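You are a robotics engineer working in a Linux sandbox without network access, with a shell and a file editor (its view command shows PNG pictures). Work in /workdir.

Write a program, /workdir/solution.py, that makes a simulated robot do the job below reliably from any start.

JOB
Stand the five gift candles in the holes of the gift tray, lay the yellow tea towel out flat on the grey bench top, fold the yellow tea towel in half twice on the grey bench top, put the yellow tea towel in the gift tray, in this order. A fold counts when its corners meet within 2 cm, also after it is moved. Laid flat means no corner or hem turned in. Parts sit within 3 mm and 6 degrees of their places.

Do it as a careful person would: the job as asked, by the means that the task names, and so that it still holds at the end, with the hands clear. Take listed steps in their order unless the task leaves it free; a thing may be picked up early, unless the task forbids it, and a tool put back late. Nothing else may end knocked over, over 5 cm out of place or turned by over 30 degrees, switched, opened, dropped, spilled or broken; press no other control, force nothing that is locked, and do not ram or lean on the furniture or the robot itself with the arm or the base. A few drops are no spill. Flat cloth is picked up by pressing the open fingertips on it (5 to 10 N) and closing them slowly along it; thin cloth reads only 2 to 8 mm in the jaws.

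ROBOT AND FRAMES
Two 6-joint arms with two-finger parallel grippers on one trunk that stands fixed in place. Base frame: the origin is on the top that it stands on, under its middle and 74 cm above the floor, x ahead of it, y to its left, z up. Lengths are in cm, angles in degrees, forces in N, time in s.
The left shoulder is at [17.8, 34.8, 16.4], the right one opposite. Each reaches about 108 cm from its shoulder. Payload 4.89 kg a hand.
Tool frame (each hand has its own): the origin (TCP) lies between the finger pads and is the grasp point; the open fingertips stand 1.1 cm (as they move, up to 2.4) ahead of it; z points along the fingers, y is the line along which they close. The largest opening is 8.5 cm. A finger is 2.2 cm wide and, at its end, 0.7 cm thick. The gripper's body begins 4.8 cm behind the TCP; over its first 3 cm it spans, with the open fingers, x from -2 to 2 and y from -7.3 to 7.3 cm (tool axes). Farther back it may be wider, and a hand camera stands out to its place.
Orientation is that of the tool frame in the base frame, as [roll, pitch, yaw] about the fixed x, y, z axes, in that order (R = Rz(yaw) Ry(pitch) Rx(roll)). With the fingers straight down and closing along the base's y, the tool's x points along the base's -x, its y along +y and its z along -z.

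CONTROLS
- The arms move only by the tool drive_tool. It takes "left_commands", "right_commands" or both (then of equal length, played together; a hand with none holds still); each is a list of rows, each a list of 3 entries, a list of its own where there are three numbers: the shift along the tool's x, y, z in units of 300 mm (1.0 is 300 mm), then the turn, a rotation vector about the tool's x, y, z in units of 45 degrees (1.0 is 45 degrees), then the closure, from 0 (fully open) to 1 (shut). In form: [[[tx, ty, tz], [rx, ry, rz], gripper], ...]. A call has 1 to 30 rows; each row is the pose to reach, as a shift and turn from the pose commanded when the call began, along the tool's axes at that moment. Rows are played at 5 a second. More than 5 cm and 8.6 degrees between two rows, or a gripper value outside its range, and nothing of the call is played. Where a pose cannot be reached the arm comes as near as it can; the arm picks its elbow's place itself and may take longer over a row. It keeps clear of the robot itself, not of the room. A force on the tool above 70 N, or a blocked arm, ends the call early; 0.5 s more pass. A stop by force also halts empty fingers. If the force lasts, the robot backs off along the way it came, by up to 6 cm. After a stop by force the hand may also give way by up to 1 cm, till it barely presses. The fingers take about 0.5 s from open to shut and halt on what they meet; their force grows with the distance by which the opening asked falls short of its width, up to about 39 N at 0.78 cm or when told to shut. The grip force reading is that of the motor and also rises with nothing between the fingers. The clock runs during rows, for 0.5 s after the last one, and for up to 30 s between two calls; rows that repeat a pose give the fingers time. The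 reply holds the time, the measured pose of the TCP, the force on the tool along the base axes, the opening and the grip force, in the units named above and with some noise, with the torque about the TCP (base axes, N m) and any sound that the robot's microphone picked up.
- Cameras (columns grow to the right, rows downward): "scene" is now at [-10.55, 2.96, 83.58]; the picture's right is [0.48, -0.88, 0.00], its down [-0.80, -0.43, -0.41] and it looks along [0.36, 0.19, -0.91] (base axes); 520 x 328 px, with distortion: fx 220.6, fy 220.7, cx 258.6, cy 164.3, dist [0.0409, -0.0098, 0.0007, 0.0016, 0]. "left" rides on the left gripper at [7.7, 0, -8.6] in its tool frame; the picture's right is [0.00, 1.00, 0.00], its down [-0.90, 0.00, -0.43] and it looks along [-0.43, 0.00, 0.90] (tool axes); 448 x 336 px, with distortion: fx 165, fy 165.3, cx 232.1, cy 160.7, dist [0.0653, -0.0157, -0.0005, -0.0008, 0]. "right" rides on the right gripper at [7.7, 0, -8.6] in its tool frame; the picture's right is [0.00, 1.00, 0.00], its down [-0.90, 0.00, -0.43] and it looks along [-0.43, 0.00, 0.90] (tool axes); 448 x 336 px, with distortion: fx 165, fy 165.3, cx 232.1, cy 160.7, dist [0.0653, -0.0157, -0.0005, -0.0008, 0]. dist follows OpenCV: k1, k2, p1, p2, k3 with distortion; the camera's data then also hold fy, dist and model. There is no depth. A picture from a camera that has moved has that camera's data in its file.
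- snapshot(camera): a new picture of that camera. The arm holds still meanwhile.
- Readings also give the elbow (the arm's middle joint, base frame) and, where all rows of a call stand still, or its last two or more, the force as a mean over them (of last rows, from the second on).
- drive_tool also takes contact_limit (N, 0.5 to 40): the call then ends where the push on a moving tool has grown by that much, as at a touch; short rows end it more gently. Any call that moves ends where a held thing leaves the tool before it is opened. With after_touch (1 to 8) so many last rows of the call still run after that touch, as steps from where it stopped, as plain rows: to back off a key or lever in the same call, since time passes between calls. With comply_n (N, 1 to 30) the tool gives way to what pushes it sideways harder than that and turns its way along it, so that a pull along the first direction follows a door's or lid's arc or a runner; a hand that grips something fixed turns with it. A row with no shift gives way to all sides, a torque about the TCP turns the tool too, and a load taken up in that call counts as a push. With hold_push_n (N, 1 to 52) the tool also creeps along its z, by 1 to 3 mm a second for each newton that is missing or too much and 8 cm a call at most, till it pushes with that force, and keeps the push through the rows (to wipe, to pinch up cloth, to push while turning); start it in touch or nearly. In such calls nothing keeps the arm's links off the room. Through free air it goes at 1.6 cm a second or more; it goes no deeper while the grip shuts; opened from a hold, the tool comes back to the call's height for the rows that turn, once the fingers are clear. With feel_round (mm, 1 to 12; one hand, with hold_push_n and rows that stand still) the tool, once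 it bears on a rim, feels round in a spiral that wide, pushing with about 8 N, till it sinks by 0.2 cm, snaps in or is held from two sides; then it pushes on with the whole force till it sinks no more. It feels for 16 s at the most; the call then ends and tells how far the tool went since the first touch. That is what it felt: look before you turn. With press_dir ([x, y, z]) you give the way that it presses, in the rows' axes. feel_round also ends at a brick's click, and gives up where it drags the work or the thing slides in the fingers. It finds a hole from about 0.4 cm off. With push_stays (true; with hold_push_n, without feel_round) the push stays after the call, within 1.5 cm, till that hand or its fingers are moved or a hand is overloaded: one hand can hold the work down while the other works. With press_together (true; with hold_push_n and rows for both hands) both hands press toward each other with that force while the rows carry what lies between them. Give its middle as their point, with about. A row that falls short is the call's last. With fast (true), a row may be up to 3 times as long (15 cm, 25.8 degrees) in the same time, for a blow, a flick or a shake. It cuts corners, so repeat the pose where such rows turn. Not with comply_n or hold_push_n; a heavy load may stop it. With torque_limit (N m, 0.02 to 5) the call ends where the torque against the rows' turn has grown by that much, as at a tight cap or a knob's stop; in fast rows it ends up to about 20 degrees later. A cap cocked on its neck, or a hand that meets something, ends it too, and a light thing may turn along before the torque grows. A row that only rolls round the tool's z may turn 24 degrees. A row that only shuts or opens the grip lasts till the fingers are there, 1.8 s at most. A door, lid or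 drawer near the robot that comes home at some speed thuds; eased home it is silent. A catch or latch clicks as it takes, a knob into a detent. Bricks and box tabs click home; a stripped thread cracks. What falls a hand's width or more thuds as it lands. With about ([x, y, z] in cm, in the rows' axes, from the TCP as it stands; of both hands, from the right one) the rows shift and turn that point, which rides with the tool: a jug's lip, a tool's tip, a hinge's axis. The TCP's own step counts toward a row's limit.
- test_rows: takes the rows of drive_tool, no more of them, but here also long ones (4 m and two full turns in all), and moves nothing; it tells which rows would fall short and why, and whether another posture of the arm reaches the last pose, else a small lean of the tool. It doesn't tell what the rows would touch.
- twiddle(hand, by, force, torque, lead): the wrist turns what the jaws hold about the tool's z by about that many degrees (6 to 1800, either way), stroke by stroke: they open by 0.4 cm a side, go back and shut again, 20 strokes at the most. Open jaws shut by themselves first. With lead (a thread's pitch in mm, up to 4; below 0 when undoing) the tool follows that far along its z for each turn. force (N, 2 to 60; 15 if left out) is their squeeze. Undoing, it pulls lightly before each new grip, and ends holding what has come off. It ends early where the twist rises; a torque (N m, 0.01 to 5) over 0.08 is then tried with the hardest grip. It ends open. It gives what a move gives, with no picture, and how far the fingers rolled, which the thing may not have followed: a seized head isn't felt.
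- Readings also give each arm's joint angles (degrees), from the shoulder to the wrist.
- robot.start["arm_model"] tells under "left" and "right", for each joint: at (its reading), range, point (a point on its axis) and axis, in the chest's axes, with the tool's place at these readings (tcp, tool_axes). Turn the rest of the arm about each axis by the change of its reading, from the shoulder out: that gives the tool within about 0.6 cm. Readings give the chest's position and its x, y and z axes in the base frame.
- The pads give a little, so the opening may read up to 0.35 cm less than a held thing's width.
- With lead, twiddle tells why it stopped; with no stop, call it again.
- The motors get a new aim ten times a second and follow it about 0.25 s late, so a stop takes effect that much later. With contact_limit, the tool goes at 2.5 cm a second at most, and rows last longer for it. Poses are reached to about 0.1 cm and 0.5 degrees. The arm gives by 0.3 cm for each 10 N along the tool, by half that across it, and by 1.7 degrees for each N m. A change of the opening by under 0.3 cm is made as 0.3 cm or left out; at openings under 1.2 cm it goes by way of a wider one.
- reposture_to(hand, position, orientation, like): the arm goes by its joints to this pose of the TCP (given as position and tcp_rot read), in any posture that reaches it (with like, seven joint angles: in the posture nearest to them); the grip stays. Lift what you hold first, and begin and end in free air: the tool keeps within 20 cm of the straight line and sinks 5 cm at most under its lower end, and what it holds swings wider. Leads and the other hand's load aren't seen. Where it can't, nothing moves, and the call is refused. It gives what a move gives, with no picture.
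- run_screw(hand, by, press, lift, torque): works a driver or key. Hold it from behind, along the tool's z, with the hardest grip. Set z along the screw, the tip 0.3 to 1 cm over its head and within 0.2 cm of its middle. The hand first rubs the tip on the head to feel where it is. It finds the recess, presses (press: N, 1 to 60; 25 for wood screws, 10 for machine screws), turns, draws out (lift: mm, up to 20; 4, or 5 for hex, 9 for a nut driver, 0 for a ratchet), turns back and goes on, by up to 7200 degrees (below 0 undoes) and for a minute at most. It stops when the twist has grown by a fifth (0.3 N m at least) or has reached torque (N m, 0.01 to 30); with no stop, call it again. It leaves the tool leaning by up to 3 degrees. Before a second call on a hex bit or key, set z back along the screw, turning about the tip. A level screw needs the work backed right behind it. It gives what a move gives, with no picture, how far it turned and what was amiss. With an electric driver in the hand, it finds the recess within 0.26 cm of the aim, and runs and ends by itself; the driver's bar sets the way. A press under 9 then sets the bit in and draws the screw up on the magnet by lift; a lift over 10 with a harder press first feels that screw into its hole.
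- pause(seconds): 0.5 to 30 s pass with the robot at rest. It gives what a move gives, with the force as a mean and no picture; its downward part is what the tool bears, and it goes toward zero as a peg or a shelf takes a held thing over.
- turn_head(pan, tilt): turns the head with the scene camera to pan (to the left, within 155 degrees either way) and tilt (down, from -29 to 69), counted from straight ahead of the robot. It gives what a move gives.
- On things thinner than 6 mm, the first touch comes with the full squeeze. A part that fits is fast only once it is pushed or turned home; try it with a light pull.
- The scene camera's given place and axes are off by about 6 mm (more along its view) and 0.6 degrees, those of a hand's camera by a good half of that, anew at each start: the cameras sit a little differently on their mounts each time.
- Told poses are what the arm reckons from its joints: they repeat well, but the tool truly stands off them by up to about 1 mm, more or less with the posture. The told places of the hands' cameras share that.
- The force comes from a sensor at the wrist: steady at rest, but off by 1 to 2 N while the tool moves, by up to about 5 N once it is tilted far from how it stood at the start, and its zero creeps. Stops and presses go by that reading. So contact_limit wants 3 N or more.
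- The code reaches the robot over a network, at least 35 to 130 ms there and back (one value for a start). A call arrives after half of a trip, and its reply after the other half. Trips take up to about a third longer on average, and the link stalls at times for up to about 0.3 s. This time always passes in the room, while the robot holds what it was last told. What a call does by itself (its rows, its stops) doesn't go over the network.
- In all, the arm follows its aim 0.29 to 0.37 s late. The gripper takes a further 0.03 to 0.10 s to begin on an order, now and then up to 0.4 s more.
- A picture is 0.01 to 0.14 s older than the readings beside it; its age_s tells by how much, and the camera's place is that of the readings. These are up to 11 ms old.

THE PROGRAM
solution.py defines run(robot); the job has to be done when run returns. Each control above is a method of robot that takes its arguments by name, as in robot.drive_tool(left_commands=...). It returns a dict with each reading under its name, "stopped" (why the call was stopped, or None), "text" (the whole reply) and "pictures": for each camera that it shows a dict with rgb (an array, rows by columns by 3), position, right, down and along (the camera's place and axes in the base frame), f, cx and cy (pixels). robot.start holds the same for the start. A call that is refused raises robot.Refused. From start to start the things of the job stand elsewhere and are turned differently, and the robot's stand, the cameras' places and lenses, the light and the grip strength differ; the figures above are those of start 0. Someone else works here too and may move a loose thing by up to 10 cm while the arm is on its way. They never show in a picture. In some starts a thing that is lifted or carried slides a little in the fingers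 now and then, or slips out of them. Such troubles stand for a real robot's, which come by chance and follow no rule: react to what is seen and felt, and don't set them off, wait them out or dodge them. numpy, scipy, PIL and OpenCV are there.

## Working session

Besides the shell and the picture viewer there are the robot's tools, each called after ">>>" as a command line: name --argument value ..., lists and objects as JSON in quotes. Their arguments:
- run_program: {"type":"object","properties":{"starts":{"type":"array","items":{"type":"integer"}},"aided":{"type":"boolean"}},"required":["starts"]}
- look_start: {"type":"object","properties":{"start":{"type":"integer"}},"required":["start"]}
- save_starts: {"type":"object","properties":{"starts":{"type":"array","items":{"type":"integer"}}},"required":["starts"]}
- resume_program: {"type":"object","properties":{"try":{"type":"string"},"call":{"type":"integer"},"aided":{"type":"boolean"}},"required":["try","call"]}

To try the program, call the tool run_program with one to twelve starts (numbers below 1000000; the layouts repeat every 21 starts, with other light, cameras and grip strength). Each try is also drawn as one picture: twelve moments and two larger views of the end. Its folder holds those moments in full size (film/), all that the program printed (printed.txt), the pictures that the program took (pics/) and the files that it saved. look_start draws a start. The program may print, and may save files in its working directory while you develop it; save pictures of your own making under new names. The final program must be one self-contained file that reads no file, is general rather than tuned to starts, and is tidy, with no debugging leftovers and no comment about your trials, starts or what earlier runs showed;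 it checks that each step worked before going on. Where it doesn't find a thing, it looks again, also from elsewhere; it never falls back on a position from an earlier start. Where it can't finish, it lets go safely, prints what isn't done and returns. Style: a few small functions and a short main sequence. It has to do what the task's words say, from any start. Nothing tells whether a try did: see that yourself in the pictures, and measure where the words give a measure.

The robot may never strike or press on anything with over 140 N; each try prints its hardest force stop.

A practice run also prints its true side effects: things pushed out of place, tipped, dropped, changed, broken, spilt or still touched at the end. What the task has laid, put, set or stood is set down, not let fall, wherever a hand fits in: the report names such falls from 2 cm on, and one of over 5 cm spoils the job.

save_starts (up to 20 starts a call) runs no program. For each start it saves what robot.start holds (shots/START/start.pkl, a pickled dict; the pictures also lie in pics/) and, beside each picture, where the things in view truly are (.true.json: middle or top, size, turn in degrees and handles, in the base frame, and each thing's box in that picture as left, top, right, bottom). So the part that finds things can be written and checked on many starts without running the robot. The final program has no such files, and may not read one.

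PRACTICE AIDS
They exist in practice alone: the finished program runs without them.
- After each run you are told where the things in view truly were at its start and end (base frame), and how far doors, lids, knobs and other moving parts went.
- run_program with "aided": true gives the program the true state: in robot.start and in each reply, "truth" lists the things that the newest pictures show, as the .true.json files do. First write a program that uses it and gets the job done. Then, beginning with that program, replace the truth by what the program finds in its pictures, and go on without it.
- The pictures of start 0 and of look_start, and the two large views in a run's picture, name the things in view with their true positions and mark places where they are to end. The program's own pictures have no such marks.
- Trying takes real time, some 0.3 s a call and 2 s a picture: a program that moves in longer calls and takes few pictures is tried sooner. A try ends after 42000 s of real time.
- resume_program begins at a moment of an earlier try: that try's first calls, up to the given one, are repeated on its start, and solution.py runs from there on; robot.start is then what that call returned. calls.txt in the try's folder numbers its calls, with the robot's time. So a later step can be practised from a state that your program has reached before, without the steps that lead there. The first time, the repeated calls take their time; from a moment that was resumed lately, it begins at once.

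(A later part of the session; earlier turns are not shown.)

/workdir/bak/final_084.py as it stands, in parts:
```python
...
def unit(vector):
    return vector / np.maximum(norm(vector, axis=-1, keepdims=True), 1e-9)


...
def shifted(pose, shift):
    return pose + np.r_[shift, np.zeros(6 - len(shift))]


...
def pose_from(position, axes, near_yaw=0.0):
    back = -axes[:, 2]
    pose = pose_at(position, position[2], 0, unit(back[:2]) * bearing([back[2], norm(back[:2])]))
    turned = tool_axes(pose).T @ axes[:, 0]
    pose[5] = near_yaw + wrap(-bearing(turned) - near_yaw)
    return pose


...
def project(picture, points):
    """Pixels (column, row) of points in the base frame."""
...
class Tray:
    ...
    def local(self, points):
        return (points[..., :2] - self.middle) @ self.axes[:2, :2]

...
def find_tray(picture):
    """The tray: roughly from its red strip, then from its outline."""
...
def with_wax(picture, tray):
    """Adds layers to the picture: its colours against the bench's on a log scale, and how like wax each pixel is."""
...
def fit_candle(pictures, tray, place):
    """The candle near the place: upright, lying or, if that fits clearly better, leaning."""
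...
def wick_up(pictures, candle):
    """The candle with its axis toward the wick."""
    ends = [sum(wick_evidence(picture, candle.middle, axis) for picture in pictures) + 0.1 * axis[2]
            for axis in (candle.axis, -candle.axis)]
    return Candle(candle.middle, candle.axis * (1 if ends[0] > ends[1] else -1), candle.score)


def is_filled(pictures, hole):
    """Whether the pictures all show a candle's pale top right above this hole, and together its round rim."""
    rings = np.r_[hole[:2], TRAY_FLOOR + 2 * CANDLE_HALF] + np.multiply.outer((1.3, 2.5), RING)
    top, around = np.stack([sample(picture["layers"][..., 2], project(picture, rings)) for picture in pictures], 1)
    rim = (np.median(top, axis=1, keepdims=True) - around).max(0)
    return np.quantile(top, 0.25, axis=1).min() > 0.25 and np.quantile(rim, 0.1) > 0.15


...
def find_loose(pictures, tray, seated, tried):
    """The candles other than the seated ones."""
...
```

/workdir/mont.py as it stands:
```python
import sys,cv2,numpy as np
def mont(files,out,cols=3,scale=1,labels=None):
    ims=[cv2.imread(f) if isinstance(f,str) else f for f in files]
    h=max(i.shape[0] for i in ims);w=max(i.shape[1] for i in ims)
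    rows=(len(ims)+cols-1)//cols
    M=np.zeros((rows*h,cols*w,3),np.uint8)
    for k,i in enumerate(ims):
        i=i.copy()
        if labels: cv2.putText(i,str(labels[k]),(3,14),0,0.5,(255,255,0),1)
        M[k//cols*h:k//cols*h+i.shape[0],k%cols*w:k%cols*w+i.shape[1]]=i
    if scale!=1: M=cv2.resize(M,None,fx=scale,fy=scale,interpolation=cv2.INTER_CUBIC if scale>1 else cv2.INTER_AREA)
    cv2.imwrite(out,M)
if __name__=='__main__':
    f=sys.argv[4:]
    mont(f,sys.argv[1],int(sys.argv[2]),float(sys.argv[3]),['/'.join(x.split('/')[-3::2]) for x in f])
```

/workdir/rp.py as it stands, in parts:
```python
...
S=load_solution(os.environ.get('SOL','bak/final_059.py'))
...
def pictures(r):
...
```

```bash
cd /workdir; cat > sm.py <<'E'
from rp import *
np.set_printoptions(precision=1,suppress=True,linewidth=220)
ps=pictures('runs/084_start324')
by={p['call']:i for i,p in enumerate(ps)}
ims=[];ls=[]
for c in (162,182,242,264,281,316,333,466):
    i=by[c]
    tray=S.find_tray(ps[i]); P=[S.with_wax(q,tray) for q in ps[i:i+3]]
    filled=np.array([S.is_filled(P[::2],h) for h in tray.holes])
    L=S.find_loose(P,tray,[],[])
    I=[S.with_wax(q,tray) for q in ps[i+4:i+7]]
    L=[x for x in L if min(np.linalg.norm(x.middle[:2]-tray.holes[:,:2],axis=1))>2]
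    print(c,tray.middle,round(tray.yaw,1),filled*1,[(x.middle,round(x.tilt),round(x.score,2)) for x in L])
    for x in L[:1]:
        s=S.wick_up(I,S.fit_candle(I,tray,x.middle)); print('   ',s.middle,s.axis.round(2).tolist(),round(s.score,2),'local',tray.local(s.middle))
    ims+= [q['rgb'][:,:,::-1] for q in ps[i+4:i+7]]+[ps[i+7]['rgb'][:,:,::-1]]; ls+=[q['call'] for q in ps[i+4:i+8]]
mont(ims[:16],'v/a.png',4,1,ls[:16]); mont(ims[16:],'v/b.png',4,1,ls[16:])
E
SOL=bak/final_084.py python3 sm.py
```

```text
162 [33.5 18.1] 13.1 [1 1 1 1 0] [(array([28.3, 37.5,  2.5]), 90, np.float32(0.88))]
    [28.3 37.3  2. ] [0.06, -1.0, -0.0] 0.81 local [-0.7 19.9]
182 [33.6 17.9] 13.1 [1 1 1 1 0] [(array([28.3, 37.4,  2.2]), 90, np.float32(0.88)), (array([19.5,  5.3,  2.9]), 90, np.float32(0.42))]
    [28.3 37.3  2. ] [0.06, -1.0, -0.0] 0.81 local [-0.7 20.1]
242 [33.6 17.8] 13.2 [1 1 1 1 0] [(array([28.3, 37.5,  2.3]), 90, np.float32(0.88))]
    [28.4 35.3  3.3] [0.04, -0.76, 0.65] 0.15 local [-1.1 18.2]
264 [34.3 18.8] 11.1 [1 1 1 1 0] [(array([28.2, 37.5,  2.1]), 90, np.float32(0.86))]
    [28.3 37.4  2. ] [0.03, -1.0, -0.0] 0.56 local [-2.3 19.4]
281 [34.3 18.7] 11.0 [1 1 1 1 0] [(array([28.3, 37.5,  2.5]), 90, np.float32(0.83))]
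    [28.3 37.   2. ] [0.08, -1.0, -0.0] 0.19 local [-2.4 19.1]
316 [34.3 18.7] 11.0 [1 1 1 1 0] [(array([28.3, 37.5,  2.2]), 90, np.float32(0.84)), (array([25.1,  2.9,  3. ]), 90, np.float32(0.37))]
    [28.1 37.3  3.3] [-0.03, -0.72, 0.69] 0.29 local [-2.5 19.4]
333 [34.3 18.8] 11.0 [1 1 1 1 0] [(array([28.3, 37.5,  2.2]), 90, np.float32(0.85))]
    [27.9 36.4  3.2] [-0.18, -0.69, 0.7] 0.19 local [-2.9 18.5]
466 [34.3 18.8] 11.2 [1 1 1 1 0] [(array([28.2, 37.5,  2. ]), 90, np.float32(0.86)), (array([25.3,  2.9,  4.4]), 143, np.float32(0.36))]
    [28.3 37.4  1.9] [0.05, -1.0, -0.0] 0.75 local [-2.3 19.4]
```

View /workdir/v/a.png

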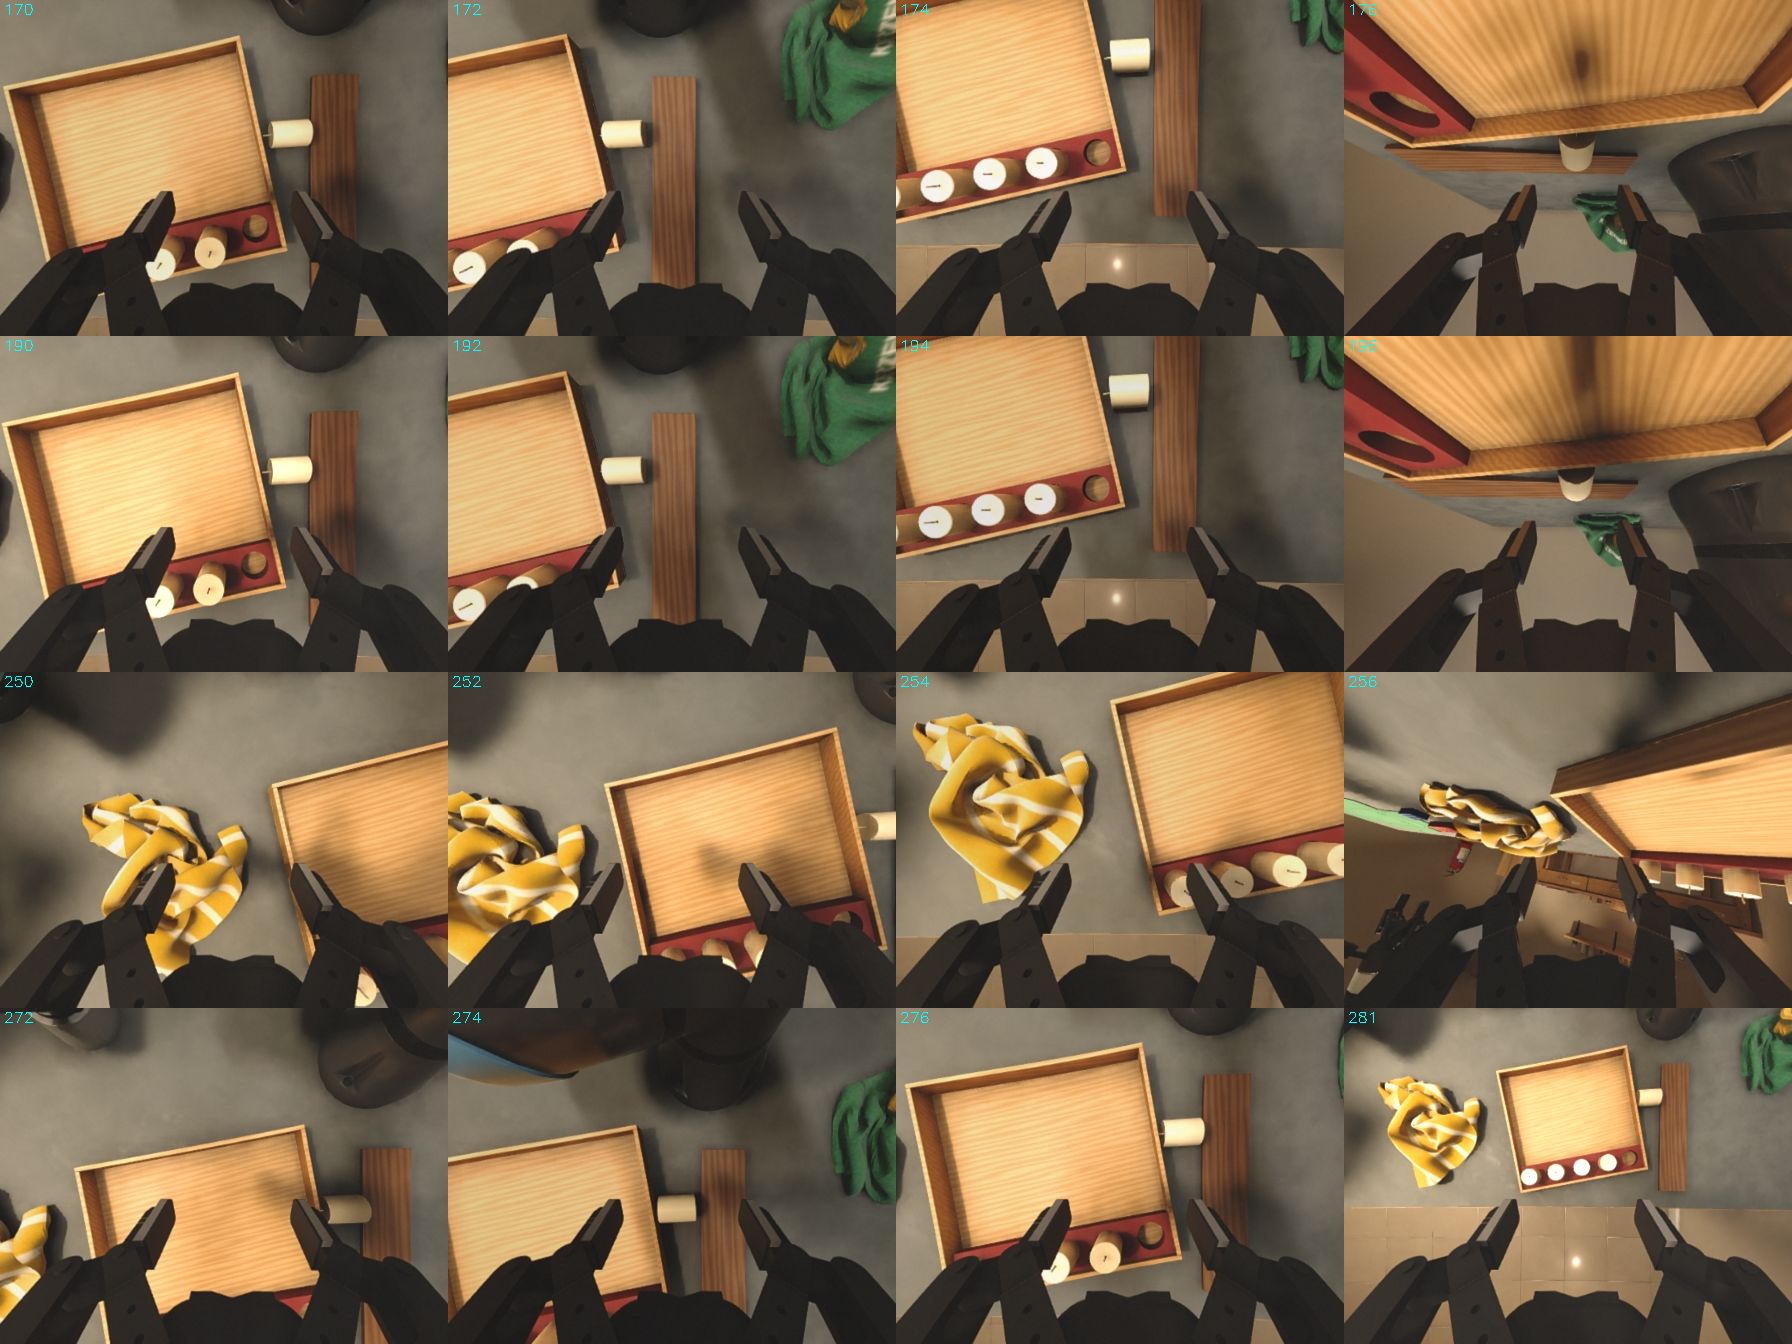

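View /workdir/v/b.png

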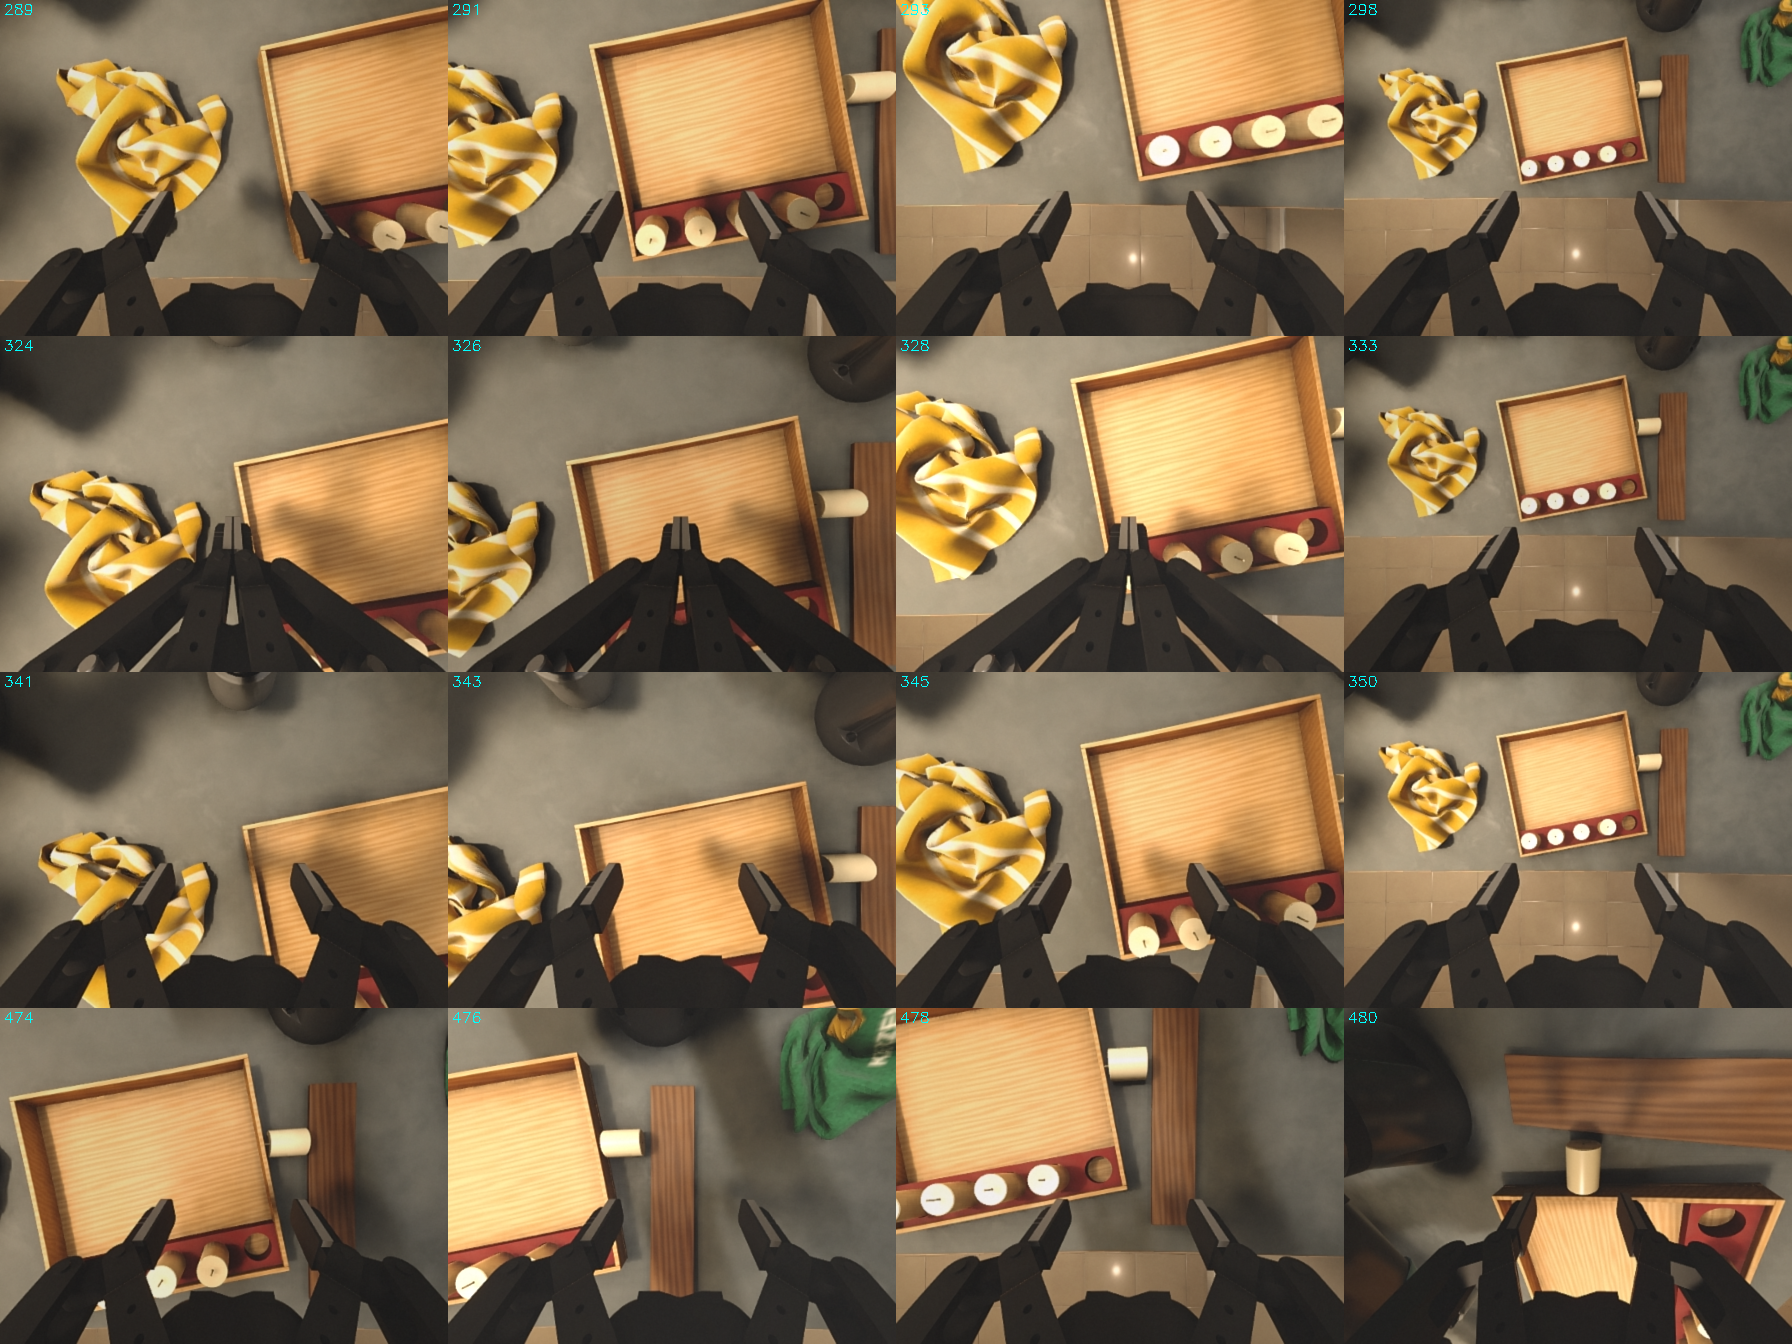

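```bash
cd /workdir; cat > sm2.py <<'E'
from rp import *
import pickle
np.set_printoptions(precision=1,suppress=True,linewidth=220)
ps=pictures('runs/084_start324')
by={p['call']:i for i,p in enumerate(ps)}
for c in (36,60,84,104,130,150,176,196,216,236,480):
    p=ps[by[c]]
    right,down,along=(np.array(p[k]) for k in('right','down','along'))
    y=right; x=-0.9*down-0.43*along; z=-0.43*down+0.9*along
    tcp=p['position']-7.7*x+8.6*z
    pose=S.pose_from(tcp,np.array([S.unit(x),y,S.unit(z)]).T)
    goal=S.shifted(pose,-7*S.unit(S.UP-S.unit(z)))
    print(c,'cam',p['position'],'pose',pose,'goal',goal[:3],'cam at goal',p['position']+goal[:3]-pose[:3],'x',x.round(2).tolist())
E
SOL=bak/final_084.py python3 sm2.py; python3 - <<'E'
import json,glob
f=sorted(glob.glob('/workdir/runs/084_start324/pics/*.json'))[5]; print(f,open(f).read())
E
```

```text
36 cam [27.  44.5 23. ] pose [31.2 47.5 12.7 12.   9.  36.1] goal [30.5 47.   5.8] cam at goal [26.3 44.  16. ] x [-0.78, -0.57, 0.26]
60 cam [38.3 56.1 21. ] pose [38.2 57.1  9.6 -2.4 36.9 93.6] goal [38.4 54.9  2.9] cam at goal [38.4 53.9 14.4] x [0.05, -0.8, 0.6]
84 cam [29.1 21.7 11.7] pose [ 28.6  33.    9.5   1.5 -37.   92.9] goal [28.5 35.2  2.8] cam at goal [29.  23.9  5.1] x [0.04, -0.8, -0.6]
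104 cam [41.2 24.9 15.6] pose [ 41.1  35.8  11.8  -6.2 -29.4  96. ] goal [41.4 37.5  5.1] cam at goal [41.6 26.7  8.8] x [0.13, -0.87, -0.47]
130 cam [28.3 20.8  9.9] pose [ 27.9  32.3   9.4  -7.4 -46.   98. ] goal [28.3 35.   2.9] cam at goal [28.8 23.5  3.5] x [0.19, -0.69, -0.69]
150 cam [23.3 56.6 21.1] pose [23.5 57.6  9.6  4.6 36.4 82.2] goal [23.2 55.4  3. ] cam at goal [23.  54.4 14.4] x [-0.11, -0.79, 0.6]
176 cam [29.3 21.7 11.8] pose [ 28.6  32.9   9.6   2.1 -37.3  93.8] goal [28.5 35.2  3. ] cam at goal [29.2 23.9  5.2] x [0.05, -0.79, -0.6]
196 cam [29.2 20.9 10. ] pose [ 28.6  32.3   9.4   2.2 -45.   93.3] goal [28.4 35.   2.9] cam at goal [29.1 23.5  3.5] x [0.04, -0.7, -0.71]
216 cam [29.2 21.6 11.8] pose [ 28.6  32.9   9.6   1.9 -37.1  93.1] goal [28.5 35.1  2.9] cam at goal [29.1 23.8  5.2] x [0.04, -0.79, -0.6]
236 cam [29.2 20.9 10. ] pose [ 28.6  32.4   9.4   2.1 -45.1  93.3] goal [28.5 35.   2.9] cam at goal [29.1 23.6  3.5] x [0.04, -0.7, -0.71]
480 cam [30.7 45.1 18.4] pose [ 29.3  37.3  10.1  12.2   0.8 -87. ] goal [28.5 37.3  3.1] cam at goal [29.9 45.1 11.5] x [-0.05, 1.0, -0.0]
/workdir/runs/084_start324/pics/009_left.json {"position": [48.13, 11.21, 30.07], "right": [0.9397, 0.342, 0.0001], "down": [0.342, -0.9396, 0.0082], "along": [0.0029, -0.0076, -1.0], "f": 165.0, "cx": 232.1, "cy": 160.7, "fy": 165.3, "dist": [0.0653, -0.0157, -0.0005, -0.0008, 0], "model": "radial", "age_s": 0.111}
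```

```bash
cd /workdir; cat > sm3.py <<'E'
from rp import *
np.set_printoptions(precision=1,suppress=True,linewidth=220)
for r in sorted(glob.glob('runs/084_start*'))+sorted(glob.glob('runs/082_start*'))[:9]:
    ps=pictures(r)
    i=7; tray=S.find_tray(ps[7])
    while not (abs(ps[i+1]['position'][2]-44)<3.5 and abs(ps[i+2]['position'][2]-47)<3.5): i+=1
    tray=S.find_tray(ps[i])
    rings=np.array([np.r_[h[:2],5.7]+2.5*S.RING for h in tray.holes])
    out=[]
    for p in (ps[i],ps[i+2]):
        px=S.project(p,rings).reshape(-1,2); out+=[p['position'],px.min(0).round(),px.max(0).round()]
    print(r[-3:],int(r[-3:])%21,tray.middle,round(tray.yaw),'hx',tray.holes[:,0].min().round(1),tray.holes[:,0].max().round(1),*out,flush=True)
E
SOL=bak/final_084.py python3 sm3.py; grep -c "way to the candle" runs/0{59,65,67,68,77,82,84}_start*/printed.txt | grep -v ':0'; grep -c "seemed to be" runs/0{59,65,67,68,77,82,84}_start*/printed.txt | grep -v ':0'
```

```text
320 5 [33.4 17.2] -178 hx 21.4 22.4 [ 49.8 -15.3  53.5] [294.  43.] [406.  70.] [28.3 31.  44.2] [194. 165.] [234. 301.]
321 6 [37.3 15.5] 95 hx 23.9 48.6 [ 49.9 -15.5  54. ] [370.  55.] [395. 162.] [28.4 31.  44.1] [224. 182.] [371. 224.]
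322 7 [31. 15.] 129 hx 14.2 33.5 [46.1 20.  43.1] [204.  -1.] [296. 115.] [49.9 43.7 46.2] [ 98. -11.] [191. 100.]
323 8 [32.6 16.4] 14 hx 40.8 46.6 [ 50.1 -15.7  54.7] [300. 117.] [405. 155.] [28.6 31.1 43.9] [302. 175.] [342. 333.]
324 9 [33.5 18. ] 13 hx 41.8 47.5 [ 49.8 -15.6  53.8] [308. 120.] [418. 158.] [28.3 31.1 44.1] [310. 169.] [348. 325.]
325 10 [26.7 16.3] 12 hx 35.4 40.6 [ 50.  -15.8  53.5] [302.  94.] [413. 133.] [28.6 31.  43.7] [275. 172.] [304. 324.]
326 11 [35.1 17.5] 11 hx 44.2 48.7 [ 49.8 -15.8  53.7] [304. 127.] [414. 162.] [28.2 30.6 43.8] [322. 174.] [355. 334.]
327 12 [31.1 16.7] 110 hx 15.6 39.0 [ 49.8 -15.8  53.9] [365.  26.] [414. 129.] [28.2 31.1 44.1] [188. 171.] [320. 205.]
328 13 [33.1 18.3] 107 hx 17.9 41.7 [ 50.1 -15.9  53.9] [370.  33.] [412. 137.] [28.1 31.  44. ] [199. 167.] [335. 197.]
329 14 [34.7 19.3] 88 hx 22.6 47.4 [ 49.9 -15.3  54. ] [385.  52.] [408. 160.] [27.9 30.7 43.8] [224. 156.] [366. 208.]
330 15 [32.7 16.6] 77 hx 23.1 47.3 [ 49.6 -15.8  53.6] [368.  49.] [410. 157.] [27.9 31.2 44.5] [224. 163.] [357. 237.]
331 16 [29.5 17.6] 80 hx 19.3 43.7 [ 49.6 -15.5  53.6] [376.  38.] [414. 147.] [28.2 30.5 44.1] [209. 154.] [340. 221.]
308 14 [34.7 19.3] 88 hx 22.7 47.5 [ 50.2 -15.7  54. ] [387.  51.] [412. 159.] [28.2 30.7 44.2] [222. 157.] [362. 208.]
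309 15 [32.8 16.7] 77 hx 23.2 47.4 [45.5 20.3 43.3] [242.  47.] [289. 179.] [49.7 44.2 46.4] [143.  37.] [184. 161.]
310 16 [29.5 17.6] 80 hx 19.3 43.7 [ 50.  -15.4  53.8] [373.  36.] [411. 144.] [28.5 30.8 44.2] [209. 154.] [339. 221.]
311 17 [30.3 19.8] 101 hx 15.9 40.2 [ 50.  -15.7  53.8] [384.  28.] [417. 135.] [28.4 30.7 44. ] [194. 162.] [327. 186.]
312 18 [35.  15.5] 89 hx 22.7 47.5 [ 50.2 -15.4  53.6] [376.  48.] [398. 158.] [28.  30.5 43.8] [219. 172.] [361. 227.]
313 19 [26.1 16.8] 15 hx 34.0 40.4 [ 49.7 -15.3  53.5] [304.  92.] [412. 135.] [28.2 30.7 44.1] [270. 163.] [306. 311.]
314 20 [33.8 19.4] 88 hx 21.8 46.6 [ 50.2 -15.3  54.2] [383.  48.] [406. 155.] [28.4 30.9 44.4] [219. 155.] [358. 205.]
315 0 [33.4 18.9] 99 hx 19.3 43.8 [45.5 20.1 43.3] [258.  27.] [297. 162.] [49.5 44.1 46.2] [154.  20.] [193. 147.]
316 1 [35.5 21.2] -86 hx 24.0 48.7 [45.6 20.1 43.2] [170.  48.] [202. 183.] [49.6 44.  46.2] [66. 36.] [101. 166.]
runs/068_start264/printed.txt:1
runs/077_start303/printed.txt:1
runs/084_start324/printed.txt:6
runs/065_start212/printed.txt:12
runs/065_start217/printed.txt:9
runs/065_start220/printed.txt:16
runs/082_start319/printed.txt:3
runs/084_start324/printed.txt:10
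```

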